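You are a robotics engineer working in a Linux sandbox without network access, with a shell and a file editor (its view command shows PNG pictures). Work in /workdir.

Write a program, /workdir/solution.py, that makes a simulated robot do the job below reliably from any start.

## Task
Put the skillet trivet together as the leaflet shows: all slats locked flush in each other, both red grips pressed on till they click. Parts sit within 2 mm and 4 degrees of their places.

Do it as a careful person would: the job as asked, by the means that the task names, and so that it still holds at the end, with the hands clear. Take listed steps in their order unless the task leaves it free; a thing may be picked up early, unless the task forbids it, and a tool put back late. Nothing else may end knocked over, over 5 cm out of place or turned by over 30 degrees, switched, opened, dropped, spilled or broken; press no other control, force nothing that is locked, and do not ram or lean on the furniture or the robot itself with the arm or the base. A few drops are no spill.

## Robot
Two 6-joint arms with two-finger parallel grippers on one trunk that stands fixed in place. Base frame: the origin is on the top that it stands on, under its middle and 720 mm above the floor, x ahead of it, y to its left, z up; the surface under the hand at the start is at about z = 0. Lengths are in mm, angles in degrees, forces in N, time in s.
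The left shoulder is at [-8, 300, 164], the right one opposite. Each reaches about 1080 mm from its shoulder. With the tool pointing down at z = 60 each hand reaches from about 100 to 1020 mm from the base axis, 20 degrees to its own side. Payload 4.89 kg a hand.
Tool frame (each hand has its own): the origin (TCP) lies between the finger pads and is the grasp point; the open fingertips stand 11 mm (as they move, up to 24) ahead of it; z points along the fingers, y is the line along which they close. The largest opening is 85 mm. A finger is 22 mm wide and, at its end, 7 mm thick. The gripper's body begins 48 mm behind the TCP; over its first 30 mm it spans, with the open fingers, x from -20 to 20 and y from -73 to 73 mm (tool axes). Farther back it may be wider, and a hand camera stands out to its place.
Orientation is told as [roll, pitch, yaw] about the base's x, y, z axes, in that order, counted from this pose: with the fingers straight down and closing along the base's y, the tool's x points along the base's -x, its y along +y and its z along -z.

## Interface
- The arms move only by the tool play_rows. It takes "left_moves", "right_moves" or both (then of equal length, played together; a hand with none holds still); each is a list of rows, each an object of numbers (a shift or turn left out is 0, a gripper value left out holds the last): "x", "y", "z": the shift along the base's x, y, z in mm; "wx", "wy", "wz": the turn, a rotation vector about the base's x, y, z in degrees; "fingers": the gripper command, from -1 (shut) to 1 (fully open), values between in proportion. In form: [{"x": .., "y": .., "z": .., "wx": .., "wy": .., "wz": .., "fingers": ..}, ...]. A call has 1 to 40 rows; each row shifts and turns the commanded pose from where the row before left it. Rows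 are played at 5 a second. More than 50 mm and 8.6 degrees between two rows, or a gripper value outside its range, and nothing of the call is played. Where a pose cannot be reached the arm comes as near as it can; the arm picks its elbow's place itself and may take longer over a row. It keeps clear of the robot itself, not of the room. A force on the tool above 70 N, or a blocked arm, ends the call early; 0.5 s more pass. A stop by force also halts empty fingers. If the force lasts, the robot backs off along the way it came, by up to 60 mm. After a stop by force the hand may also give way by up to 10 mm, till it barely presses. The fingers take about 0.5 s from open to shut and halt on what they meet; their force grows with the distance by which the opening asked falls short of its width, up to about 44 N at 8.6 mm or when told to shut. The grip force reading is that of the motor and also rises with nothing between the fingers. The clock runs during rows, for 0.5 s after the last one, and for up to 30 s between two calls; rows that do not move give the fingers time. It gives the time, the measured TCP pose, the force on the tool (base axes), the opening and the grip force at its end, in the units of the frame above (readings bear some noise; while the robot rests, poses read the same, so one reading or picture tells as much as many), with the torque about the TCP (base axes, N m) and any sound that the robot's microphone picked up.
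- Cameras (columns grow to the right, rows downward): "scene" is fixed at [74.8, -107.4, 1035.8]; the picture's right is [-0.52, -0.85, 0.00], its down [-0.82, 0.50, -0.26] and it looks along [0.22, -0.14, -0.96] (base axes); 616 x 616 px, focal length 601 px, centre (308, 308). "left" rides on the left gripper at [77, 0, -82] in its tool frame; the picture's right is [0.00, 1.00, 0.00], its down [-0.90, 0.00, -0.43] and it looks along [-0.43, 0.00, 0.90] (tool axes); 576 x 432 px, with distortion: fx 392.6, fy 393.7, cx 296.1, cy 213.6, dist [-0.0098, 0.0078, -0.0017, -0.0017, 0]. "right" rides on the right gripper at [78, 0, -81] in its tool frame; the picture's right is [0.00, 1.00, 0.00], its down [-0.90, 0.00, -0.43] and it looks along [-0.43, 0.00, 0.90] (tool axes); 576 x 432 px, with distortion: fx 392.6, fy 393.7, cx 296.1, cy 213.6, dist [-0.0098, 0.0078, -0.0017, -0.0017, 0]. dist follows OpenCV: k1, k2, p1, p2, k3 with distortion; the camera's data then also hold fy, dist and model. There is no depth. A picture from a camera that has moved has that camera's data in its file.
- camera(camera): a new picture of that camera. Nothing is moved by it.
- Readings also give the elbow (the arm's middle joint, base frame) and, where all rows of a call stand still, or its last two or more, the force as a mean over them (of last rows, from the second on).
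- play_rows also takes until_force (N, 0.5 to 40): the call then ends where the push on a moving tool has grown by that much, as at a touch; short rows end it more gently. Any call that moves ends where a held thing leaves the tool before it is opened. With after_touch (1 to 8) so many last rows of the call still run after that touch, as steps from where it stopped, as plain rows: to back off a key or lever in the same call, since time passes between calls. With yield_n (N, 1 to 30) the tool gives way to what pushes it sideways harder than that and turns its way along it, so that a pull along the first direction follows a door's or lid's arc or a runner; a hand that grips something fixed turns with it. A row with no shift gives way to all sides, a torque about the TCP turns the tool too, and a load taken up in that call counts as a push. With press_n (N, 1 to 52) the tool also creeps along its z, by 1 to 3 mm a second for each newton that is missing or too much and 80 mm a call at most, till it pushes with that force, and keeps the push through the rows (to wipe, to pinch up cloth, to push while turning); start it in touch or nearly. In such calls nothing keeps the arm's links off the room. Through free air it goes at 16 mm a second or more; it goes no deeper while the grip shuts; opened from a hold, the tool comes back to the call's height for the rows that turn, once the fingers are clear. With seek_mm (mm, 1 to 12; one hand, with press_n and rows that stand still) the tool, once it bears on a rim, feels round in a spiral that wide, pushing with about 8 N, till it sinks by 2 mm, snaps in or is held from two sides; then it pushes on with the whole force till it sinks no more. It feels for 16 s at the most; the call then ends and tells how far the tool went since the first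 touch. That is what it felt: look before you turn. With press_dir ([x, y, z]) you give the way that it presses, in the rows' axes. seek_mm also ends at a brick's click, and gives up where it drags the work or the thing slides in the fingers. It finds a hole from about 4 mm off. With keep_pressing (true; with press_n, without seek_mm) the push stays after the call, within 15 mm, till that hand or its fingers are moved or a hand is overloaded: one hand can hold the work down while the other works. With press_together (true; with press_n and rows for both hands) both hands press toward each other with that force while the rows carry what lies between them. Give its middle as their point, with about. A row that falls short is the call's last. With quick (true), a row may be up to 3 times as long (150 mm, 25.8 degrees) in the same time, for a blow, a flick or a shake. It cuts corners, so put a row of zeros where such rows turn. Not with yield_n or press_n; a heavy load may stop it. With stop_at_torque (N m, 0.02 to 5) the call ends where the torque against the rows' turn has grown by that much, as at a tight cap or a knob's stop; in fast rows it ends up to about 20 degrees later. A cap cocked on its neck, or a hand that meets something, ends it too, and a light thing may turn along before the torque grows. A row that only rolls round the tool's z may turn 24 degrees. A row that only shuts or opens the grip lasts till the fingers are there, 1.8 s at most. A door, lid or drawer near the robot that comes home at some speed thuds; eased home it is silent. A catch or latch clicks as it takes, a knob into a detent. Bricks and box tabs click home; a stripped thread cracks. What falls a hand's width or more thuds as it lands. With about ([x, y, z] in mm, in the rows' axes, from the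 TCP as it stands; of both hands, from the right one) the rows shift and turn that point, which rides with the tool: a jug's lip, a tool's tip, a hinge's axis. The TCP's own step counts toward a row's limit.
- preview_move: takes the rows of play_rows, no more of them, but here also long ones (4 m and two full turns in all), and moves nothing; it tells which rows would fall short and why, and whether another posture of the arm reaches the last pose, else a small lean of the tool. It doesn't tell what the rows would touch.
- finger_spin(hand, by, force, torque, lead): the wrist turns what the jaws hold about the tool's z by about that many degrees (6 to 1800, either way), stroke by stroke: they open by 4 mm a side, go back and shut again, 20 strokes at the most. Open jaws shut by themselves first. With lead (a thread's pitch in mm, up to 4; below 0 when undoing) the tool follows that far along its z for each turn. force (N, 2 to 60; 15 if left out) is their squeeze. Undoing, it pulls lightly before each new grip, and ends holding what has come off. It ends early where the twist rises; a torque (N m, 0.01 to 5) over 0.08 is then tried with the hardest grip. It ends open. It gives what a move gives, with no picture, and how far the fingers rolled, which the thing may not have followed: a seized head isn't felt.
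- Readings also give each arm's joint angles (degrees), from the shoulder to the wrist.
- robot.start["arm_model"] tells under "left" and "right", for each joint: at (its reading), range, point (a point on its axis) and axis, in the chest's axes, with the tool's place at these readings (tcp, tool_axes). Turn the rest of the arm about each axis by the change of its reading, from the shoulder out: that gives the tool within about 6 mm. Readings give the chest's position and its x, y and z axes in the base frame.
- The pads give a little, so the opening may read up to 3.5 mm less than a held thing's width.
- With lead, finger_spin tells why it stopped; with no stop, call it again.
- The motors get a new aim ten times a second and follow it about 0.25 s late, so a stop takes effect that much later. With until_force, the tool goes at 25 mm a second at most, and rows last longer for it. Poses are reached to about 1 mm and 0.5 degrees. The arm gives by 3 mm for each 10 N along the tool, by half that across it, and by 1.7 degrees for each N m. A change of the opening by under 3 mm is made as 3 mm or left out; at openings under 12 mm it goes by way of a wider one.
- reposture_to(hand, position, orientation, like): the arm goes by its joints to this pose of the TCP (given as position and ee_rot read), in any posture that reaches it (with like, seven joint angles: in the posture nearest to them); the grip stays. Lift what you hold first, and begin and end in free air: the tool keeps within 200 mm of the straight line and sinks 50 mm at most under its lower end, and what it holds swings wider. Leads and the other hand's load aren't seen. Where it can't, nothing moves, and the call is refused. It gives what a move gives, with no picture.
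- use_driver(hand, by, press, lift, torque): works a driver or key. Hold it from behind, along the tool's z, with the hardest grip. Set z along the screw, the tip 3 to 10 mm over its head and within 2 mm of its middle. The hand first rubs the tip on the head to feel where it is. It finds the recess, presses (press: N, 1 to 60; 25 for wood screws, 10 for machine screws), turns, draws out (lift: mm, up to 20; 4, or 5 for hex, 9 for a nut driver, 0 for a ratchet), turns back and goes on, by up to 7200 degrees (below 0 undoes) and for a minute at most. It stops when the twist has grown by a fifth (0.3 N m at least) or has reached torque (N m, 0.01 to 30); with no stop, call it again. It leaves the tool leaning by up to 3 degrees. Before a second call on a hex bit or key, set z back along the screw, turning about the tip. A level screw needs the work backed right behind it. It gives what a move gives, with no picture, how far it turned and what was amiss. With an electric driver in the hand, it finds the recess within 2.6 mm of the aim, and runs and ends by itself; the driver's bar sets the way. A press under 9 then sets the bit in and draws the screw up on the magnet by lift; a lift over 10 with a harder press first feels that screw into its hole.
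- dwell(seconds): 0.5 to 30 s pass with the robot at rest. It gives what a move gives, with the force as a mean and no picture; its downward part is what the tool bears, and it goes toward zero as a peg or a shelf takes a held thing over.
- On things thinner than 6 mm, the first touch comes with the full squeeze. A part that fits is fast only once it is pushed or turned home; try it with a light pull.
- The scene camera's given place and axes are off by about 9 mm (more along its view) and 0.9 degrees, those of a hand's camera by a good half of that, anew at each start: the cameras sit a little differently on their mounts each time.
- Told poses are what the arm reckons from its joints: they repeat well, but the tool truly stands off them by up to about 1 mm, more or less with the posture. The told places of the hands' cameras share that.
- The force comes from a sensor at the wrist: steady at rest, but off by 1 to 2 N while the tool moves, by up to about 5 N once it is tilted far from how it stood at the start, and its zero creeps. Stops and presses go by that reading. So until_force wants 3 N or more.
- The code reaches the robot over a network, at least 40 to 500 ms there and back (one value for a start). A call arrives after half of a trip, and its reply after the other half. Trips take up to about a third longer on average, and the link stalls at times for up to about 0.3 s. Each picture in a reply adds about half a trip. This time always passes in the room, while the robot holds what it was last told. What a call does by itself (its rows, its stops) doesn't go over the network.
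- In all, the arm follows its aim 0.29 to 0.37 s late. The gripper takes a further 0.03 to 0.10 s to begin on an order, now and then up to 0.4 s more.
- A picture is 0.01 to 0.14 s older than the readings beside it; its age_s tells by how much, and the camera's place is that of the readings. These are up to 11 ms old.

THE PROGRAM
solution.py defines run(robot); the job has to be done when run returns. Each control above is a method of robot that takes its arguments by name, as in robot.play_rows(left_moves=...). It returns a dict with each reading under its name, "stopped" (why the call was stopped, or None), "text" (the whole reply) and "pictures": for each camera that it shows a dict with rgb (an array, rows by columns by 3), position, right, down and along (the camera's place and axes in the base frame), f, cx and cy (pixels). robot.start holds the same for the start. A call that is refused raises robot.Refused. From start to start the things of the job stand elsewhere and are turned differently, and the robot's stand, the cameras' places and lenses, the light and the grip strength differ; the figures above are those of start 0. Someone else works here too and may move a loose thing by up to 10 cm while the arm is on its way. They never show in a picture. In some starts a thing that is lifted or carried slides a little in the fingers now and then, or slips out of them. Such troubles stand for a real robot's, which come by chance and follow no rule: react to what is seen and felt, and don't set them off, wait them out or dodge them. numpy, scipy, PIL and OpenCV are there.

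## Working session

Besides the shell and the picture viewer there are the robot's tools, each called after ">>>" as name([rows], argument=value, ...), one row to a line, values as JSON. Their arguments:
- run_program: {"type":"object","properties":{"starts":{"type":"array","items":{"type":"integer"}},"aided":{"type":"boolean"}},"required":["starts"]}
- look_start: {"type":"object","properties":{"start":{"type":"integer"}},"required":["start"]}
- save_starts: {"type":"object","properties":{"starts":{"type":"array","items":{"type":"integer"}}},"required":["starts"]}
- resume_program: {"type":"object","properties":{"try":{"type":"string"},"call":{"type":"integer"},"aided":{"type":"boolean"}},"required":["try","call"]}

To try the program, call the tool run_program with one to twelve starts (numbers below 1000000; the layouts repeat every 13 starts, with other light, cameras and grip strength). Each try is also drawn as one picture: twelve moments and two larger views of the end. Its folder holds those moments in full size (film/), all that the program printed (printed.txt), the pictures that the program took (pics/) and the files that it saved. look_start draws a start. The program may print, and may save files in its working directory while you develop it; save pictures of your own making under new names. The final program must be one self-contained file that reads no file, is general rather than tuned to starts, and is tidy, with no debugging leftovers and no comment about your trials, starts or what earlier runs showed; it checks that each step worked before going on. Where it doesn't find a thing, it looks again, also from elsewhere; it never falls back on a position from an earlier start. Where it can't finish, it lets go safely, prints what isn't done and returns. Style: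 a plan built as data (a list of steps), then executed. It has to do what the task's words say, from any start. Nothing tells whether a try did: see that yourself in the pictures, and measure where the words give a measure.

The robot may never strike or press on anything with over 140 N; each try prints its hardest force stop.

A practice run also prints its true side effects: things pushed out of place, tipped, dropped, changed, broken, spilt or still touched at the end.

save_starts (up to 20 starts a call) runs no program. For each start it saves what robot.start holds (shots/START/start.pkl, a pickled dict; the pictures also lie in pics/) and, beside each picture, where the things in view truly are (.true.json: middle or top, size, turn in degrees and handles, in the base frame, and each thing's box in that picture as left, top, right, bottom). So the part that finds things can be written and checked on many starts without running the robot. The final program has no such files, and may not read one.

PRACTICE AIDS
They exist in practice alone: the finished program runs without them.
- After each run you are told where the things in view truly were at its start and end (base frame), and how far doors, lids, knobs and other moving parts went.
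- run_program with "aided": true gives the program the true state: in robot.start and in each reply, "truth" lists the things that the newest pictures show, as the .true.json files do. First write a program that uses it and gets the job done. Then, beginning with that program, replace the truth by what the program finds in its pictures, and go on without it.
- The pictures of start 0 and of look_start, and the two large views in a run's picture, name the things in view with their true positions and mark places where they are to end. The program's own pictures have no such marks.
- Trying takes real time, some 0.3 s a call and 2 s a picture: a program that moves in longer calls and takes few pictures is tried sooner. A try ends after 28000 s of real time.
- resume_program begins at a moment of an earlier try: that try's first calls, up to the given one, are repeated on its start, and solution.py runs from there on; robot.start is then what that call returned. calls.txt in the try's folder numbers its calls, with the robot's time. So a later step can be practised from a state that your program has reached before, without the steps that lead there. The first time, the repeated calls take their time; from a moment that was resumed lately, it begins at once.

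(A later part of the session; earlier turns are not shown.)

```bash
cd /workdir; cat dev/src/70_track.py dev/src/72_room.py dev/src/74_arm.py dev/src/76_planner.py
```

```text
# ---------------------------------------------------------------- where things are, and how the cameras sit

HANDS = ("left", "right")
MOUNT_SPREAD = np.array([6.0, 6.0, 8.0, 0.9, 0.9, 0.9])       # of a camera on its mount
POSTURE_SPREAD = np.array([0.35, 0.35, 0.35, 0.07, 0.07, 0.07])   # of the hand, anew in each posture
MODEL_SPREAD = np.array([0.15, 0.15, 0.3, 0.05, 0.05, 0.06])      # of a fit beyond its own noise
ANYWHERE = (100.0, 100.0, 30.0)
SURPRISE = 45.0


class Tracker:
    """A Kalman filter over both cameras' mounts, the error of the newest view, and (x, y, yaw) of each thing."""

    VIEW = slice(12, 18)

    def __init__(self):
        self.state = np.zeros(18)
        self.covariance = np.diag(np.r_[MOUNT_SPREAD, MOUNT_SPREAD, POSTURE_SPREAD] ** 2)
        self.cells = {}

    @staticmethod
    def mount(hand):
        return slice(6 * HANDS.index(hand), 6 * HANDS.index(hand) + 6)

    def correction(self, hand):
        return self.state[self.mount(hand)].copy()

    def mount_spread(self, hand):
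        return np.sqrt(np.diag(self.covariance)[self.mount(hand)])

    def forget(self, cells, spread):
        self.covariance[cells, :] = 0
        self.covariance[:, cells] = 0
        self.covariance[cells, cells] = np.diag(np.square(spread))

    def new_view(self):
        self.state[self.VIEW] = 0
        self.forget(self.VIEW, POSTURE_SPREAD)

    def put(self, thing, spread=ANYWHERE):
        """Starts the thing's track anew from its present pose."""
        if thing not in self.cells:
            self.cells[thing] = slice(len(self.state), len(self.state) + 3)
            self.state, self.covariance = np.pad(self.state, (0, 3)), np.pad(self.covariance, (0, 3))
        self.state[self.cells[thing]] = *thing.middle[:2], heading(thing.pose)
        self.forget(self.cells[thing], spread)

    def drop(self, thing):
        self.cells.pop(thing, None)

    @staticmethod
    def pose_for(thing, cells):
        x, y, yaw = cells
        return level_pose(x, y, thing.middle[2], yaw - heading(thing.pose)) @ shift(*-thing.middle) @ thing.pose

    def expected(self, view, thing, seen_pose):
        """The twist from seen_pose to where the view should show the thing, and its slopes by the state."""
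        flip = turn("z", 180 if abs(wrapped(heading(seen_pose) - heading(thing.pose))) > 90 else 0)
        front = inverse(seen_pose) @ view.pose
        mount, cells = self.mount(view.hand), self.cells[thing]

        def twist(values):
            camera = view.told @ twist_pose(values[:6])
            return pose_twist(front @ inverse(camera) @ self.pose_for(thing, values[6:]) @ flip)

        values = np.r_[self.state[mount] + self.state[self.VIEW], self.state[cells]]
        now = twist(values)
        local = np.array([twist(values + 0.01 * axis) - now for axis in np.eye(9)]).T / 0.01
        slopes = np.zeros((6, len(self.state)))
        slopes[:, mount], slopes[:, self.VIEW], slopes[:, cells] = local[:, :6], local[:, :6], local[:, 6:]
        return now, slopes

    def predict(self, view, thing):
        """The thing as the view should show it, and the standard error of that."""
        twist, slopes = self.expected(view, thing, thing.pose)
        spread = np.sqrt(np.diag(slopes @ self.covariance @ slopes.T) + MODEL_SPREAD ** 2)
        return thing.at(thing.pose @ twist_pose(twist)), spread

    def innovation(self, view, thing, result):
        twist, slopes = self.expected(view, thing, result.thing.pose)
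        rows, model = result.rows @ slopes, result.rows * MODEL_SPREAD
        return result.misfit - result.rows @ twist, rows, rows @ self.covariance @ rows.T + model @ model.T + np.eye(6)

    def surprise(self, view, thing, result):
        misfit, _, covariance = self.innovation(view, thing, result)
        return misfit @ np.linalg.solve(covariance, misfit)

    def update(self, view, thing, result):
        """Takes a fit in; a thing that isn't where it should be counts as moved."""
        if self.surprise(view, thing, result) > SURPRISE:
            self.put(thing)
            if self.surprise(view, thing, result) > SURPRISE:
                return
        misfit, rows, covariance = self.innovation(view, thing, result)
        gain = np.linalg.solve(covariance, rows @ self.covariance).T
        self.state += gain @ misfit
        self.covariance -= gain @ covariance @ gain.T
        self.covariance = (self.covariance + self.covariance.T) / 2
        for other, cells in self.cells.items():
            other.pose = self.pose_for(other, self.state[cells])
# ---------------------------------------------------------------- the free space

CELL = 10.0
ROOM_LOW = np.array([-400.0, -1100.0, 0.0])
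ROOM_CELLS = (140, 220, 44)
TALLEST = 270.0         # taken for what may stand where no picture shows the table
CLUTTER = 30.0          # no part is higher, loose or seated
BASE_SWEEP = 300.0      # nothing tall stands this near to an arm's base
MAST = ((np.array([0.0, 0.0, 0.0]), np.array([0.0, 0.0, 40.0]), 62.0),
        (np.array([0.0, 0.0, 60.0]), np.array([-153.0, 0.0, 740.0]), 35.0),
        (np.array([-153.0, 0.0, 740.0]), np.array([-178.0, 0.0, 920.0]), 60.0))
BEHIND_MAST = np.array([[-300.0, -150.0], [-300.0, 150.0]])


class Room:
    """The space that is known to be free: between the walls, and above what stands on the table."""

    def __init__(self, arms):
        self.voxels = ROOM_LOW + CELL * np.moveaxis(np.indices(ROOM_CELLS), 0, -1)
        self.ground = self.voxels[:, :, 0]
        self.height = np.full(ROOM_CELLS[:2], TALLEST)
        self.outline = BEHIND_MAST
        around = np.radians(np.arange(0, 360, 30))
        for arm in arms:
            self.height[norm(self.ground[..., :2] - arm.shoulder[:2]) < BASE_SWEEP] = CLUTTER
            centres, radii = arm.spheres()
            self.widen(centres[:, None, :2] + (radii[:, None, None] + 12) * np.c_[np.cos(around), np.sin(around)])
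        self.measure()

    def widen(self, points):
        """Takes these points to lie within the walls, and with them all that lies between."""
        hull = ConvexHull(np.r_[self.outline, points.reshape(-1, 2)])
        self.outline, self.walls = hull.points[hull.vertices], hull.equations

    def inside(self, points):
        """How far the points lie within the known walls."""
        return -(points[..., :2] @ self.walls[:, :2].T + self.walls[:, 2]).max(-1)

    @staticmethod
    def in_sight(view, mask, points):
        sight = unit(points - view.eye)
        return (sight[..., 2] < -0.6) & (sample(mask, view.project(points)) > 0.99)

    def see_table(self, view):
        table = cv2.erode(view.table, np.ones((21, 21), np.uint8))
        self.widen(self.ground[self.in_sight(view, table, self.ground)][:, :2])

    def carve(self, view, things):
        """Frees the space through which the view shows the table or one of the things."""
        known = np.zeros_like(view.table)
        for thing in things:
            for body in [place(thing.pose, outline) for outline in plate_outline(10)] if thing.kind == PLATE else [
                    thing.corners(10)]:
                view.paint(known, body, 1)
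        free = cv2.morphologyEx(np.maximum(view.table, known), cv2.MORPH_CLOSE, np.ones((5, 5), np.uint8))
        free = cv2.morphologyEx(free * view.clear, cv2.MORPH_OPEN, np.ones((25, 25), np.uint8))
        levels = self.voxels[..., 2]
        doubtful = (levels < self.height[..., None]) & (norm(self.ground - view.eye) < 800)[..., None]
        doubtful[doubtful] = self.in_sight(view, free, self.voxels[doubtful])
        self.height = np.minimum(self.height, np.where(doubtful, levels, TALLEST).min(-1))
        self.distances = None

    def measure(self):
        height = np.where(self.height > CLUTTER, self.height, -1)
        self.distances = CELL * (ndimage.distance_transform_edt(self.voxels[..., 2] > height[..., None]) - 0.5)

    def headroom(self, centres, radii):
        """The least gap between spheres (n, m, 3) and what stands on the table."""
        if self.distances is None:
            self.measure()
        cells = np.moveaxis((centres - ROOM_LOW) / CELL, -1, 0)
        return (ndimage.map_coordinates(self.distances, cells, order=1, mode="nearest") - radii).min(1)

    def elbow_room(self, centres, radii):
        """The least gap between spheres (n, m, 3) and the walls or the robot's mast."""
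        gaps = [segment_distance(centres, start[None], stop[None]) - radius for start, stop, radius in MAST]
        return (np.min(gaps + [self.inside(centres)], axis=0) - radii).min(1)

    def bare(self, points):
        """Whether the table was seen at all of these points."""
        cells = np.rint((points[:, :2] - ROOM_LOW[:2]) / CELL).astype(int)
        return not self.height[tuple(np.clip(cells, 0, np.subtract(ROOM_CELLS[:2], 1)).T)].any()
# ---------------------------------------------------------------- one arm

ROWS_PER_CALL = 40
ROW_TURN = 8.0          # degrees
FAST, CARRYING, SLOW = 45.0, 30.0, 3.0      # mm for each row
FINEST_STEP = np.array([1.1, 1.1, 1.1, 0.5, 0.5, 0.5])
STILL = {"x": 0.0}


class Trouble(Exception):
    """Something went otherwise than planned."""


def step_between(before, after):
    """The shift and the rotation vector, in the base's axes, from one pose to another."""
    return np.r_[(after - before)[:3, 3], pose_twist(after @ inverse(before))[3:]]


def as_row(step):
    return dict(zip(("x", "y", "z", "wx", "wy", "wz"), map(float, step)))


def solid_spheres(thing):
    """Rows of (x, y, z, radius) that fill a part."""
    along = np.linspace(9 - thing.half[0], thing.half[0] - 9, 2 + int(thing.half[0] / 9))
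    return np.c_[place(thing.pose, np.c_[along, 0 * along, 0 * along]), 0 * along + thing.half[1:].max()]


class Arm:
    """One arm with its gripper and camera; readings is shared with the other arm."""

    def __init__(self, robot, hand, readings):
        self.robot, self.hand, self.readings = robot, hand, readings
        self.shoulder = np.add(readings["chest position"], readings["arm_model"][hand]["point"][0])
        self.mount = inverse(self.tool) @ camera_pose(readings["pictures"][hand])
        self.load = None        # the part in the fingers, in the tool frame
        self.trail = deque([self.tool], maxlen=12)

    @property
    def tool(self):
        return tool_poses([self.readings[self.hand + "_position"]], [self.readings[self.hand + "_ee_rot"]])[0]

    @property
    def gap(self):
        return round(float(np.clip(self.readings[self.hand + "_finger_gap"], 0, FULLY_OPEN)))

    @property
    def dropped(self):
        return self.load is not None and self.gap < 2 * self.load.half[1] - 4

    def links(self, tools):
        return Linkage(self.shoulder, np.reshape(tools, (-1, 4, 4)))

    def spheres(self, tools=None, names=None):
        """Centres and radii that fill the hand and the named links at these tool poses, or as they stand."""
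        tools = self.tool[None] if tools is None else tools
        centres, radii = self.links(tools).spheres(names)
        hand = hand_spheres(self.gap) if self.load is None else np.r_[hand_spheres(self.gap), solid_spheres(self.load)]
        centres = np.concatenate([centres, place_each(tools, hand[:, :3])], 1)
        return centres.reshape(-1, 3), np.tile(np.r_[radii, hand[:, 3]], len(tools))

    def blend(self, start, goal, step=FAST):
        """Tool poses from start to goal, swung round the arm's base and turned the way that the wrist can turn."""
        ends = np.array([start, goal])
        offsets = ends[:, :3, 3] - self.shoulder
        first, last = np.c_[np.degrees(np.arctan2(offsets[:, 1], offsets[:, 0])), norm(offsets[:, :2]), offsets[:, 2],
                            tool_angles(ends)]
        swing, *_, spin = -np.sign(self.shoulder[1]) * np.diff(self.links(ends).angles, axis=0)[0]
        change = last - first
        change[[0, 5]] = (swing, swing - spin) + wrapped(change[[0, 5]] - (swing, swing - spin))
        length = norm(np.array([np.radians(change[0]) * max(first[1], last[1]), change[1], change[2]]))
        count = int(np.ceil(max(length / step, np.abs(change[3:]).sum() / ROW_TURN, 1)))
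        stances = np.linspace(first, first + change, count + 1)
        bearing, radius, height = np.radians(stances[:, 0]), stances[:, 1], stances[:, 2]
        return tool_poses(self.shoulder + np.c_[radius * np.cos(bearing), radius * np.sin(bearing), height],
                          stances[:, 3:])

    def rows_to(self, goal, step):
        poses = self.blend(self.tool, goal, step)
        return [as_row(step_between(before, after)) for before, after in zip(poses, poses[1:])]

    def play(self, rows, **options):
        """Plays the rows, to their end or to the touch that was asked for."""
        for first in range(0, len(rows), ROWS_PER_CALL):
            reply = self.robot.play_rows(**{self.hand + "_moves": rows[first:first + ROWS_PER_CALL]}, **options)
            self.readings.update({name: value for name, value in reply.items() if name != "pictures"})
            self.readings["snapped"] |= any(line.startswith("heard") and ("snap" in line or "click" in line)
                                            for line in reply["text"].splitlines())
            if self.dropped:
                raise Trouble(f"the {self.load.kind.name} slipped out of the {self.hand} hand")
            if reply["stopped"] and "as was asked" not in reply["stopped"]:
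                raise Trouble(reply["stopped"])
            if reply["stopped"]:
                break

    def move(self, goal, step=None):
        self.play(self.rows_to(goal, step or (FAST if self.load is None else CARRYING)) + [STILL])

    def reaches(self, goal):
        """Whether the robot itself would go to goal the way that move does."""
        rows = self.rows_to(goal, FAST)[:ROWS_PER_CALL]
        return "fall short" not in self.robot.preview_move(**{self.hand + "_moves": rows})["text"]

    def settle(self, goal):
        """Brings the tool as near to goal as the motors' finest steps allow."""
        for _ in range(4):
            error = step_between(self.tool, goal)
            steps = np.rint(0.9 * error / FINEST_STEP)
            if not steps.any():
                break
            if np.abs(steps).max() > 8:
                self.move(goal, CARRYING)
            else:
                self.play([as_row(steps * FINEST_STEP), STILL])

    def feel(self, offset, force, step=SLOW):
        """Shifts the tool straight by offset, or till a touch."""
        count = int(np.ceil(max(norm(offset) / step, 1)))
        self.play([as_row(offset / count)] * count, until_force=force)

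    def lower(self, height, force, step=SLOW):
        """Goes straight down to that TCP height or till a touch, and tells by how much it fell short."""
        self.feel((height - self.tool[2, 3]) * UP, force, step)
        return self.tool[2, 3] - height

    def rise(self, height):
        """Goes straight up to that TCP height."""
        for _ in range(2):
            if height - self.tool[2, 3] > 2:
                self.move(shift(z=height - self.tool[2, 3]) @ self.tool, CARRYING)

    def grip(self, gap):
        if abs(gap - self.gap) > 1.5:
            self.play([{"fingers": min(2 * gap / FULLY_OPEN - 1, 1.0)}, STILL, STILL])

    def held(self, tool):
        """The part in the fingers, if any, with the tool at that pose."""
        return [] if self.load is None else [self.load.at(tool @ self.load.pose)]

    def picture(self):
        return self.robot.camera(camera=self.hand)["pictures"][self.hand]
# ---------------------------------------------------------------- ways through the free space

TIPS = 10               # so many of the hand's spheres may dip in between the parts
SAFE_HEIGHT = 340.0     # of the TCP, above all that stands on the table
ARM_MARGIN = 32.0       # between the two arms


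def effort(arm, starts, goals):
    """About how many rows it takes from each start to each goal."""
    starts, goals = np.reshape(starts, (-1, 4, 4)), np.reshape(goals, (-1, 4, 4))
    turns = np.abs(arm.links(starts).angles[:, None] - arm.links(goals).angles)[..., [0, 4, 5]].max(-1)
    return np.hypot(norm(starts[:, None, :3, 3] - goals[:, :3, 3]) / FAST, turns / ROW_TURN)


class Planner:
    """Moves either arm clear of the room, of itself and of the other arm."""

    def __init__(self, arms, room):
        self.arms, self.room = arms, room
        self.random = np.random.default_rng(0)

    def other(self, arm):
        return self.arms[1 - self.arms.index(arm)]

    def clearance(self, arm, tools, gap, load=None, dip_under=None):
        """By how many mm each tool pose keeps its margins; the other arm counts with its base alone.

        With dip_under, the fingertips alone may go under that height.
        """
        links = arm.links(tools)
        own = hand_spheres(gap)
        spheres = own if load is None else np.r_[own, solid_spheres(load)]
        hand, radii = place_each(tools, spheres[:, :3]), spheres[:, 3]
        margins = np.r_[np.full(len(own) - 2, 27), 8, 8, np.full(len(spheres) - len(own), 22)]
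        lowest = hand[..., 2] - radii
        wrists, outer = links.spheres(WRIST_LINKS), links.spheres(OUTER_LINKS)
        other = self.other(arm).links(self.other(arm).tool)
        return np.min([
            links.slack,
            lowest.min(1) - CLUTTER - 2 if dip_under is None else lowest[:, TIPS:len(own)].min(1) - dip_under - 2,
            links.clearance(hand, radii + margins, TRUNK_LINKS),
            links.clearance(hand[:, len(own) - 2:], radii[len(own) - 2:], ["forearm"]) - 8,
            links.clearance(hand, radii, ["foot"]) - 12,
            links.clearance(*wrists, TRUNK_LINKS) - 15,
            other.clearance(hand, radii, BASE_LINKS) - 12, other.clearance(*outer, BASE_LINKS) - 35,
            self.room.headroom(hand, radii) - 4, self.room.headroom(*wrists) - 15,
            self.room.elbow_room(hand, radii) - 10, self.room.elbow_room(*outer) - 10], axis=0)

    @staticmethod
    def apart(arm, tools, centres, radii):
        """By how many mm the arm at each tool pose keeps its margin to the given spheres of the other arm."""
        hand = hand_spheres(arm.gap)[TIPS - 2:]
        hand = hand if arm.load is None else np.r_[hand, solid_spheres(arm.load)]
        gaps = cdist(place_each(tools, hand[:, :3]).reshape(-1, 3), centres) - radii
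        gaps = (gaps.min(1).reshape(len(tools), -1) - hand[:, 3]).min(1)
        return np.minimum(gaps, arm.links(tools).clearance(centres[None], radii, MOVING_LINKS)) - ARM_MARGIN

    def stopovers(self, arm, start, goal, count=70):
        """Poses by way of which the arm might get round what lies between start and goal."""
        ends = np.array([start, goal])
        picks = ends[self.random.integers(2, size=count)]
        low = ends[:, 2, 3].min()
        positions = picks[:, :3, 3] + self.random.normal(size=(count, 3)) * self.random.uniform(20, 220, (count, 1))
        positions[:, 2] = self.random.choice([low + 10, low + 10, low + 80, SAFE_HEIGHT], count)
        angles = tool_angles(picks)
        angles[:, 2] += self.random.normal(0, 45, count)
        if arm.load is None:
            angles[:, :2] *= self.random.uniform(size=(count, 1))
        raised = [shift(z=height - end[2, 3]) @ end for end in ends
                  for height in (ends[:, 2, 3].max(), low + 90, SAFE_HEIGHT) if height > end[2, 3]]
        return np.r_[np.reshape(raised, (-1, 4, 4)), tool_poses(positions, angles), np.array(arm.trail)]

    def route(self, arm, goal, round_other):
        """Stops from where the arm stands to goal with a free way between each two, or None."""
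        start, rival = arm.tool, self.other(arm).spheres(names=MOVING_LINKS)

        def margins(tools):
            margin = self.clearance(arm, tools, arm.gap, arm.load)
            return np.minimum(margin, self.apart(arm, tools, *rival)) if round_other else margin

        @lru_cache(None)
        def free(a, b):
            poses = arm.blend(stops[a], stops[b], 25.0)
            near_end = cdist(poses[:, :3, 3], stops[:2, :3, 3]) < 120
            return (margins(poses) > (near_end * shortfall).min(1) - 2).all()

        stops = np.array([start, goal])
        shortfall = np.clip(margins(stops), (-np.inf, -8), 0)
        if free(0, 1):
            return stops
        more = self.stopovers(arm, start, goal)
        stops = np.r_[stops, more[margins(more) > 0]]
        climb = np.maximum(stops[:, 2, 3] - stops[:2, 2, 3].min(), 0) / (30 if arm.load is None else 8)
        cost = effort(arm, stops, stops) + climb + 4
        for _ in range(300):
            before = dijkstra(cost, indices=0, return_predecessors=True)[1]
            if before[1] < 0:
                break
            path = [1]
            while path[0]:
                path.insert(0, before[path[0]])
            legs = sorted(zip(path, path[1:]), key=min)
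            blocked = next((leg for leg in legs if not free(*leg)), None)
            if blocked is None:
                return stops[path]
            cost[blocked] = cost[blocked[::-1]] = np.inf
        return None

    @staticmethod
    def follow(arm, stops):
        """Goes along the stops for as long as the robot agrees, and tells whether it got to the last."""
        for stop in stops[1:]:
            if not arm.reaches(stop):
                return False
            arm.move(stop)
            arm.trail.append(stop)
        return True

    def thread(self, arm, goal):
        """Takes the arm to goal round the other one as that stands, and tells whether it could."""
        stops = self.route(arm, goal, round_other=True)
        return stops is not None and self.follow(arm, stops)

    def park(self, arm, other_tools):
        """Parks the arm high up on its own side, clear of the other arm at these poses; tells whether it could."""
        bearing, radius, twist, height = np.array(list(product(
            range(-130, 131, 10), range(300, 701, 80), (-60, 0, 60), SAFE_HEIGHT + np.array([40, 160, 280])))).T
        offset = arm.tool[:2, 3] - arm.shoulder[:2]
        yaw = tool_angles(arm.tool)[2] + bearing - np.degrees(np.arctan2(offset[1], offset[0])) + twist
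        rests = tool_poses(np.c_[arm.shoulder[0] + radius * np.cos(np.radians(bearing)),
                                 arm.shoulder[1] + radius * np.sin(np.radians(bearing)), height],
                           np.c_[0 * yaw, 0 * yaw, yaw])
        free = self.clearance(arm, rests, arm.gap, arm.load) > 0
        rests, sectors = rests[free], bearing[free] // 35
        gaps = self.apart(arm, rests, *self.other(arm).spheres(other_tools, MOVING_LINKS))
        crossing = np.maximum(100 - np.sign(arm.shoulder[1]) * rests[:, 1, 3], 0)
        cost = effort(arm, arm.tool, rests)[0] - np.minimum(gaps, 150) / 15 + rests[:, 2, 3] / 40 + crossing / 12
        order = [k for k in cost.argsort() if gaps[k] > 0]
        best_of_each = sorted(np.unique(sectors[order], return_index=True)[1])
        return any(self.thread(arm, rests[order[k]]) for k in best_of_each[:5])

    def part_arms(self):
        """Parks both arms clear of each other."""
        waiting = [arm for arm in self.arms if not self.park(arm, self.other(arm).tool[None])]
        for arm in waiting:
            self.park(arm, self.other(arm).tool[None])

    def make_room(self, arm, tools):
        """Has the other arm keep clear of this one at these poses, and tells whether it does."""
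        other = self.other(arm)
        return self.apart(arm, tools, *other.spheres(names=MOVING_LINKS)).min() >= 0 or self.park(other, tools)

    def travel(self, arm, goal, then=()):
        """Takes the arm to goal if there is a way, with room for the poses that come then."""
        stops = self.route(arm, goal, round_other=False)
        if stops is None:
            return False
        target = np.array([goal, *then])
        if self.make_room(arm, np.concatenate([arm.blend(a, b)[1:] for a, b in zip(stops, stops[1:])] + [target])):
            return self.follow(arm, stops)
        return self.make_room(arm, target) and self.thread(arm, goal)
```

```bash
cd /workdir; cat dev/src/80_scene.py dev/src/82_survey.py dev/src/84_strays.py
```

```text
# ---------------------------------------------------------------- what the pictures have shown

RESTING = (0.6, 0.5, 0.3)       # spread of z, roll and pitch of a thing that lies flat, seen by a known camera


def levelled(thing):
    """The thing's pose as it lies flat on the table."""
    return level_pose(*thing.middle[:2], thing.half[2], heading(thing.pose))


@dataclass
class Hint:
    """What may be a part, and is worth a better look."""
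    seen: np.ndarray
    guessed: np.ndarray
    weight: float = 1.0


class Scene:
    """The plate and the loose parts, kept up to date picture by picture."""

    def __init__(self, arms, room):
        self.arms, self.room = arms, room
        self.tracker = Tracker()
        self.plate = Thing(PLATE, shift(z=PLATE_TOP / 2))
        self.parts = []
        self.lost = []              # parts that have gone astray, where they were last
        self.tints = dict.fromkeys(HANDS)
        self.hints = []             # of the newest picture

    @property
    def plate_known(self):
        return self.plate in self.tracker.cells

    @property
    def things(self):
        return [self.plate] * self.plate_known + self.parts

    def loose(self, kind):
        return [part for part in self.parts if part.kind == kind]

    def missing(self, kind):
        """How many parts of the kind aren't accounted for."""
        known = self.parts + self.plate.filled + [arm.load for arm in self.arms if arm.load is not None]
        return sum(slot.kind == kind for slot in SLOTS) - sum(part.kind == kind for part in known)

    def lose(self, thing):
        """Takes the thing off the map."""
        self.tracker.drop(thing)
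        self.parts = [part for part in self.parts if part is not thing]
        if sum(part.kind == thing.kind for part in self.lost) < self.missing(thing.kind):
            self.lost.append(thing)

    def regain(self, part):
        """Strikes off the lost part that this one may be."""
        alike = sorted((other for other in self.lost if other.kind == part.kind),
                       key=lambda other: norm(other.middle - part.middle))
        if alike and (len(alike) > self.missing(part.kind) or norm(alike[0].middle - part.middle) < 160):
            self.lost.remove(alike[0])

    def add(self, part, spread=ANYWHERE):
        self.parts.append(part)
        self.tracker.put(part, spread)
        self.regain(part)

    def fill(self, slot):
        self.plate.filled.append(slot)
        self.regain(self.plate.seated(slot))

    def shoot(self, arm, tool=None):
        """Takes a picture; given a tool pose, only imagines one from there."""
        other = self.arms[1 - self.arms.index(arm)]
        return Shot(arm, other, arm.picture() if tool is None else arm.readings["pictures"][arm.hand], tool)

    def view(self, shot):
        margin = 4 + int(4 * self.tracker.mount_spread(shot.hand)[:2].max())
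        return View(shot, self.tracker.correction(shot.hand), margin)

    def develop(self, shot):
        view = self.view(shot)
        view.develop(self.tints[shot.hand])
        self.tints[shot.hand] = view.table_tint
        self.tracker.new_view()
        return view

    def seen(self, view, thing):
        """The thing's pose as this view has it."""
        return self.tracker.predict(view, thing)[0].pose

    def follow(self, view, thing, extra=()):
        """Looks for the thing where it should be, and forgets it if the table shows there instead."""
        expected, spread = self.tracker.predict(view, thing)
        others = [other for other in [*self.things, *extra] if other is not thing]
        result = fit(view, expected, spread + (0.5, 0.5, 0.2, 0.1, 0.1, 0.3), others,
                     reach=np.minimum(2.5 * spread[[0, 1, 2, 5]] + (3, 3, 0.5, 1.5), (30, 30, 20, 12)))
        if result.good and (thing.kind == PLATE or colour_of(view, result.thing) == thing.kind.colour):
            self.tracker.update(view, thing, result)
            return result
        top = expected.top()
        top = top[view.shows(top)]
        if len(top) > 4 and sample(view.table, view.project(top)).mean() > (0.1 if thing.kind == PLATE else 0.3):
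            self.lose(thing)
        return None

    def watch_plate(self, view, extra=()):
        """Measures the plate, wherever in the view it lies."""
        result = self.follow(view, self.plate, extra) if self.plate_known else None
        if result is None and (not self.plate_known or view.shows(self.plate.top()).mean() > 0.3):
            doubt = self.tracker.mount_spread(view.hand)
            spread = np.add(RESTING, (doubt[:3].max(), doubt[3:].max(), doubt[3:].max()))
            result = find_plate(view, self.plate, [*self.parts, *extra], spread)
            if result is not None:
                self.plate.pose = levelled(result.thing)
                self.tracker.put(self.plate)
                self.tracker.update(view, self.plate, result)
        return result

    def watch_parts(self, view, extra=()):
        """Measures the known parts and takes new ones in; returns the fits of those that the view shows."""
        fits = {part: self.follow(view, part, extra) for part in list(self.parts) if view.shows(part.top()).any()}
        fits = {part: result for part, result in fits.items() if result is not None}
        self.hints = []
        for streak in find_streaks(view, 16.0, [self.plate] * self.plate_known + [*fits, *extra]):
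            if not on_table(view, streak):
                continue
            squarely = (unit(view.eye - streak.points())[:, 2].min() > 0.76
                        and not (self.lost and abs(sideways(view, streak.points())) >= OVERHEAD))
            result = identify(view, streak, [*fits, *extra], RESTING) if squarely else None
            if result is None:
                self.hints.append(Hint(streak.points(), streak.guessed_whole(view)))
            elif self.plate_known and self.plate.distance(result.thing.top() * (1, 1, 0)).min() < 1:
                continue
            elif not any(part.overlaps(result.thing) for part in fits):
                part = result.thing.at(levelled(result.thing))
                for stale in [other for other in self.parts if other.overlaps(part)]:
                    self.lose(stale)
                self.add(part)
                self.tracker.update(view, part, result)
                fits[part] = result
        return fits

    def watch(self, view, extra=()):
        """The fits of all things that the view shows."""
        result = self.watch_plate(view, extra)
        return {**({self.plate: result} if result else {}), **self.watch_parts(view, extra)}

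    def shows_seated(self, view, slot):
        """Whether the view shows the slot's part in its place."""
        part = Thing(slot.kind, self.seen(view, self.plate) @ slot_pose(slot))
        result = fit(view, part, (1.5, 1.0, 0.4, 0.3, 0.3, 0.7))
        off = pose_twist(inverse(part.pose) @ result.thing.pose)
        ends_there = result.ends_found > 0 and not result.ends_missing
        return result.good and ends_there and norm(off[:2]) < 2 and abs(off[5]) < 2
# ---------------------------------------------------------------- looking round

WORK_RADIUS = 470.0     # the kit is laid out within this of its plate


class Survey:
    """Chooses where to look from, and looks."""

    def __init__(self, arms, planner, scene):
        self.arms, self.planner, self.scene, self.room = arms, planner, scene, scene.room
        self.random = np.random.default_rng(1)
        self.shots = []

    def viewpoints(self, arm, aims, heights):
        """Free tool poses whose camera points at the aims, each at some turn, lean and height."""
        count = len(aims)
        angles = np.c_[np.zeros(count), self.random.choice([0, 0, 12, 24], count), self.random.uniform(-180, 180, count)]
        tools = tool_poses(np.c_[np.zeros((count, 2)), self.random.choice(heights, count)], angles)
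        cameras = tools @ arm.mount
        sight = cameras[:, :3, 2] + 0.15 * cameras[:, :3, 1]
        hits = cameras[:, :3, 3] - sight * (cameras[:, 2, 3] / sight[:, 2])[:, None]
        tools[:, :2, 3] = aims[:, :2] - hits[:, :2]
        return tools[self.planner.clearance(arm, tools, arm.gap, arm.load) > 0]

    @staticmethod
    def quality(view, points):
        """How well a view shows each of the points, from 0 to 1."""
        return view.shows(points) * np.clip((unit(view.eye - points)[:, 2] - 0.72) / 0.12, 0, 1)

    def hint_quality(self, view, hint):
        overhead = np.clip((OVERHEAD - abs(sideways(view, hint.guessed))) / 0.1, 0, 1) if self.scene.lost else 1
        return self.quality(view, hint.guessed).mean() * overhead

    def go_and_shoot(self, arms, aims, heights, worth):
        """Takes a picture from the viewpoint whose view has the most worth for the effort, if any is in reach."""
        choices = []
        for arm in arms:
            tools = self.viewpoints(arm, aims, heights)[:120]
            for tool, rows in zip(tools, effort(arm, arm.tool, tools)[0] if len(tools) else []):
                choices.append((worth(self.scene.view(self.scene.shoot(arm, tool))) / (1 + rows / 70), arm, tool))
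        for _, arm, tool in sorted(choices, key=lambda choice: -choice[0])[:40:2]:
            if self.planner.travel(arm, tool):
                self.shots.append(self.scene.shoot(arm))
                return self.shots[-1]
        return None

    def scatter(self, points, spread, weights=None, count=400):
        picks = self.random.choice(len(points), count, p=None if weights is None else weights / weights.sum())
        return points[picks] + self.random.normal(0, spread, (count, 3)) * (1, 1, 0)

    def open_hints(self, hints):
        """The earlier hints and the newest picture's, each once, without those that a known part explains."""
        hints = list(hints)
        for hint in self.scene.hints:
            same = next((k for k, old in enumerate(hints) if np.median(cdist(hint.seen, old.guessed).min(1)) < 16), None)
            if same is None:
                hints.append(hint)
            elif np.ptp(hint.seen, axis=0).sum() > np.ptp(hints[same].seen, axis=0).sum():
                hints[same] = replace(hint, weight=hints[same].weight)
        return [hint for hint in hints if all(np.median(part.distance(hint.seen)) > 10 for part in self.scene.parts)]

    def explore(self, centre, reach, take, done, looks):
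        """Goes through the kept shots, then looks where hints lie or nothing was seen yet round centre, till done."""
        points = self.room.ground[::3, ::3].reshape(-1, 3)
        points = points[(norm(points - centre * (1, 1, 0)) < 1.5 * reach) & (points[:, 0] > -80)]
        wanted = np.exp(-(norm(points - centre * (1, 1, 0)) / reach) ** 4)
        hints = []

        def worth(view):
            return wanted @ self.quality(view, points) + sum(
                100 * hint.weight * self.hint_quality(view, hint) ** 4 for hint in hints)

        def note(view, fading):
            wanted[:] *= 1 - 0.9 * self.quality(view, points)
            hints[:] = [hint for hint in self.open_hints(hints) if norm(hint.guessed - centre).min() < 1.4 * reach]
            for hint in hints:
                hint.weight *= 1 - 0.8 * self.hint_quality(view, hint) ** fading

        for shot in list(self.shots):
            note(take(shot), 8)
        for _ in range(looks):
            if done():
                break
            aims = [self.scatter(points, 50, wanted + 1e-3, 250)]
            aims += [self.scatter(hint.guessed[5:7], 70, count=int(60 * hint.weight) + 1) for hint in hints]
            aims = self.random.permutation(np.concatenate(aims))
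            shot = self.go_and_shoot(self.arms, aims, (SAFE_HEIGHT, SAFE_HEIGHT, 260), worth)
            if shot is not None:
                note(take(shot), 1)
        return done()

    def take_plate(self, shot):
        view = self.scene.develop(shot)
        self.room.see_table(view)
        self.scene.hints = []
        self.scene.watch_plate(view)
        return view

    def take_all(self, shot):
        view = self.scene.develop(shot)
        self.room.see_table(view)
        self.room.carve(view, [thing for thing, result in self.scene.watch(view).items() if result.support > 0.85])
        return view

    def find_plate(self):
        """Lifts both hands over all that stands on the table, and looks for the plate."""
        for arm in self.arms:
            arm.rise(SAFE_HEIGHT)
        self.shots = [self.scene.shoot(arm) for arm in self.arms]
        between = np.mean([arm.tool[:3, 3] for arm in self.arms], axis=0) * (0.65, 1, 0)
        if not self.explore(between, 330, self.take_plate, lambda: self.scene.plate_known, 14):
            raise Trouble("the plate is nowhere to be seen")

    def calibrate(self, arm):
        """Looks at the plate from all round, till it is known how the camera sits on the hand."""
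        headings = []

        def worth(view):
            rim = self.scene.plate.edges(view.eye).points
            novelty = min([abs(wrapped(heading(view.tool) - earlier)) for earlier in headings] + [120])
            return (view.shows(rim).mean() + self.quality(view, rim).mean()) ** 2 * (15 + novelty)

        for _ in range(7):
            aims = self.scatter(self.scene.plate.middle[None], 45)
            shot = self.go_and_shoot([arm], aims, (SAFE_HEIGHT, 250, 190), worth)
            if shot is None:
                continue
            view = self.scene.develop(shot)
            self.room.see_table(view)
            if self.scene.watch_plate(view):
                headings.append(heading(view.tool))
            if len(headings) >= 3 and self.scene.tracker.mount_spread(arm.hand)[:3].max() < 1.5:
                return
        raise Trouble(f"the {arm.hand} camera doesn't show the plate well enough")

    def look_aside(self, arm):
        """Looks at the table on the arm's own side, to learn how much room the walls leave it."""
        points = self.room.ground[::3, ::3].reshape(-1, 3)
        points = points[(norm(points - arm.shoulder) < 620) & (points[:, 0] > -60)]
        for _ in range(2):
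            points = points[self.room.inside(points) < -20]
            shot = len(points) > 30 and self.go_and_shoot(
                [arm], self.scatter(points, 250, count=1500), (SAFE_HEIGHT,),
                lambda view: self.room.in_sight(view, view.clear, points).sum())
            if not shot:
                break
            view = self.scene.develop(shot)
            self.room.see_table(view)
            points = points[~self.room.in_sight(view, view.clear, points)]

    def look_past_plate(self):
        """Looks back at the plate from far beyond it, to learn how much room the things behind it leave."""
        target = self.scene.plate.middle + (330, 0, 0)
        behind = target + np.array([(x, y, 0) for x in (-190, -150) for y in range(-200, 201, 50)])
        self.go_and_shoot(self.arms, self.scatter(behind.mean(0)[None], 50), (SAFE_HEIGHT,),
                          lambda view: view.shows(behind).mean() * np.exp(-(norm((view.eye - target)[:2]) / 130) ** 2))

    def search_all(self, found):
        """Looks all round the plate, and tells whether that brought what was sought."""
        return self.explore(self.scene.plate.middle, WORK_RADIUS, self.take_all, found, 16)

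    def find_parts(self):
        self.search_all(lambda: all(self.scene.missing(kind) <= 0 for kind in PART_KINDS))

    def search_near(self, last_place, found):
        """Looks afresh round a lost thing's last place, and tells whether that brought it."""
        self.shots = []
        return self.explore(last_place, 170, self.take_all, found, 4)

    def look_round(self, centre):
        """Looks through the space round centre that isn't yet known to be free."""
        for _ in range(2):
            near = norm(self.room.ground - centre * (1, 1, 0)) < 230
            columns = self.room.voxels[near][::3, 4::4]
            unknown = columns[columns[..., 2] < self.room.height[near][::3, None]]
            shot = len(unknown) and self.go_and_shoot(
                self.arms, self.scatter(centre[None], 130), (SAFE_HEIGHT,), lambda view: self.would_free(view, unknown))
            if shot:
                self.take_all(shot)

    def would_free(self, view, points):
        """How many of the points the view would show before what may be the table."""
        behind = view.eye + (points - view.eye) * (view.eye[2] / (view.eye[2] - points[:, 2:]))
        return (self.room.in_sight(view, view.clear, points) & (self.room.inside(behind) > 0)).sum()

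    def inspect(self, arms, points, heights):
        """A view that shows the points well."""
        shot = self.go_and_shoot(arms, self.scatter(points.mean(0)[None], 35, count=200), heights,
                                 lambda view: (view.shows(points).mean() + self.quality(view, points).mean()) ** 3)
        if shot is None:
            raise Trouble("no viewpoint can be reached")
        return self.scene.develop(shot)
# ---------------------------------------------------------------- finding a part that doesn't lie flat on the table

VOXEL = 4.0


def colour_votes(view, colour, scene):
    """1 where a pixel has that colour, -1 where not, and 0 where the robot or a known part of that colour shows."""
    plate = np.zeros_like(view.clear)
    view.paint(plate, place(scene.plate.pose, plate_outline(-8)[0]), 1)
    bare = view.warmth[plate * view.clear > 0]
    warm = view.warmth > (np.percentile(bare, 15) + 0.2 if len(bare) > 2000 else 0.6)
    hue = {"red": view.yellow < -0.13, "dark": np.abs(view.yellow + 0.03) < 0.1, "pale": view.yellow > 0.068}[colour]
    votes = np.where(ndimage.binary_opening(warm & hue, np.ones((4, 4))), 1, -1).astype(np.float32)
    for block in (block for thing in scene.things for block in thing.blocks() if block.kind.colour == colour):
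        view.paint(votes, block.corners(2.0), 0)
    return votes * view.clear


def rested(stray, scene):
    """The stray, raised and tilted as little as keeps it out of the table and of the known things."""
    lifts, tilts = np.array(list(product(range(17), range(-8, 9)))).T
    poses = np.array([shift(z=lift) @ stray.pose @ turn("y", tilt * 60 / stray.half[0])
                      for lift, tilt in zip(lifts, tilts)])
    underside = place_each(poses, np.linspace(2 - stray.half[0], stray.half[0] - 2, 50)[:, None] * (1, 0, 0)
                           - stray.half[2] * UP)
    gaps = np.min([underside[..., 2]] + [solid.distance(underside) for thing in scene.things
                                         for solid in thing.solids()], axis=(0, 2))
    return stray.at(poses[np.argmin(lifts ** 2 + 0.4 * tilts ** 2 + 300 * np.minimum(gaps + 0.5, 0) ** 2)])


def locate(views, lost, reach, scene):
    """The lost part where the views together show its colour, at any height and slant, or None."""
    low = np.r_[lost.middle[:2] - reach, -12]
    voxels = low + VOXEL * np.moveaxis(np.indices((int(2 * reach / VOXEL),) * 2 + (22,)), 0, -1)
    votes = np.array([sample(colour_votes(view, lost.kind.colour, scene), view.project(voxels)) for view in views])
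    evidence = (votes + np.minimum(votes, 0)).sum(0) / np.maximum(np.abs(votes).sum(0), 0.6 * len(views))
    points = voxels[(evidence > 0.4) & ((votes > 0.5).sum(0) > 1)]
    if len(points) < 10:
        return None
    length = lost.kind.size[0] - 8

    def bears_out(middles, ways):
        line = middles[:, None] + ways[:, None] * np.linspace(-length / 2, length / 2, 40)[:, None]
        return ndimage.map_coordinates(evidence, np.moveaxis((line - low) / VOXEL, -1, 0), order=1, cval=-1).mean(1)

    random = np.random.default_rng(3)
    first = points[random.integers(len(points), size=40000)]
    chords = points[random.integers(len(points), size=40000)] - first
    usable = (np.abs(norm(chords) - 0.65 * length) < 0.35 * length) & (np.abs(chords[:, 2]) < 0.45 * norm(chords))
    first, chords = first[usable][:6000], chords[usable][:6000]
    if not len(first):
        return None
    middles = first + chords / 2 + unit(chords) * random.uniform(-0.5, 0.5, (len(first), 1)) * (length - norm(chords))[:, None]
    best = bears_out(middles, unit(chords)).argmax()
    middle, way = middles[best], unit(chords[best])
    for _ in range(3):
        body = points[segment_distance(points[None], *(middle + [[-0.5], [0.5]] * way * length)[:, None])[0] < 17]
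        if len(body) < 10:
            return None
        way = np.linalg.svd(body - body.mean(0), full_matrices=False)[2][0]
        middles = body.mean(0) + np.outer(np.arange(-40, 41), way)
        middle = middles[ndimage.gaussian_filter1d(bears_out(middles, way[None]), 3).argmax()]
    if bears_out(middle[None], way[None])[0] < 0.3:
        return None
    slope = np.arcsin(way[2]) * (0.3 if lost.kind == GRIP else 1.0)
    pose = shift(*middle) @ turn("ZY", np.degrees([np.arctan2(way[1], way[0]), -slope]))
    return rested(Thing(lost.kind, pose, UPRIGHT if lost.kind == GRIP else ON_SIDE), scene)


def find_stray(survey, lost):
    """Finds the lost part from the survey's last shots and from more that show it from its sides."""
    scene = survey.scene
    views = [scene.develop(shot) for shot in survey.shots]
    stray = views and locate(views, lost, 280, scene)
    for side in (-1, 1) if stray else ():
        def worth(view):
            aside = side * sideways(view, stray.top())
            return view.shows(stray.top()).mean() ** 2 * np.exp(-((aside - 0.55) / 0.25) ** 2)

        shot = survey.go_and_shoot(survey.arms, survey.scatter(stray.middle[None], 70), (180, 230), worth)
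        views += [scene.develop(shot)] if shot else []
    return locate(views, stray, 150, scene) if stray else None
```

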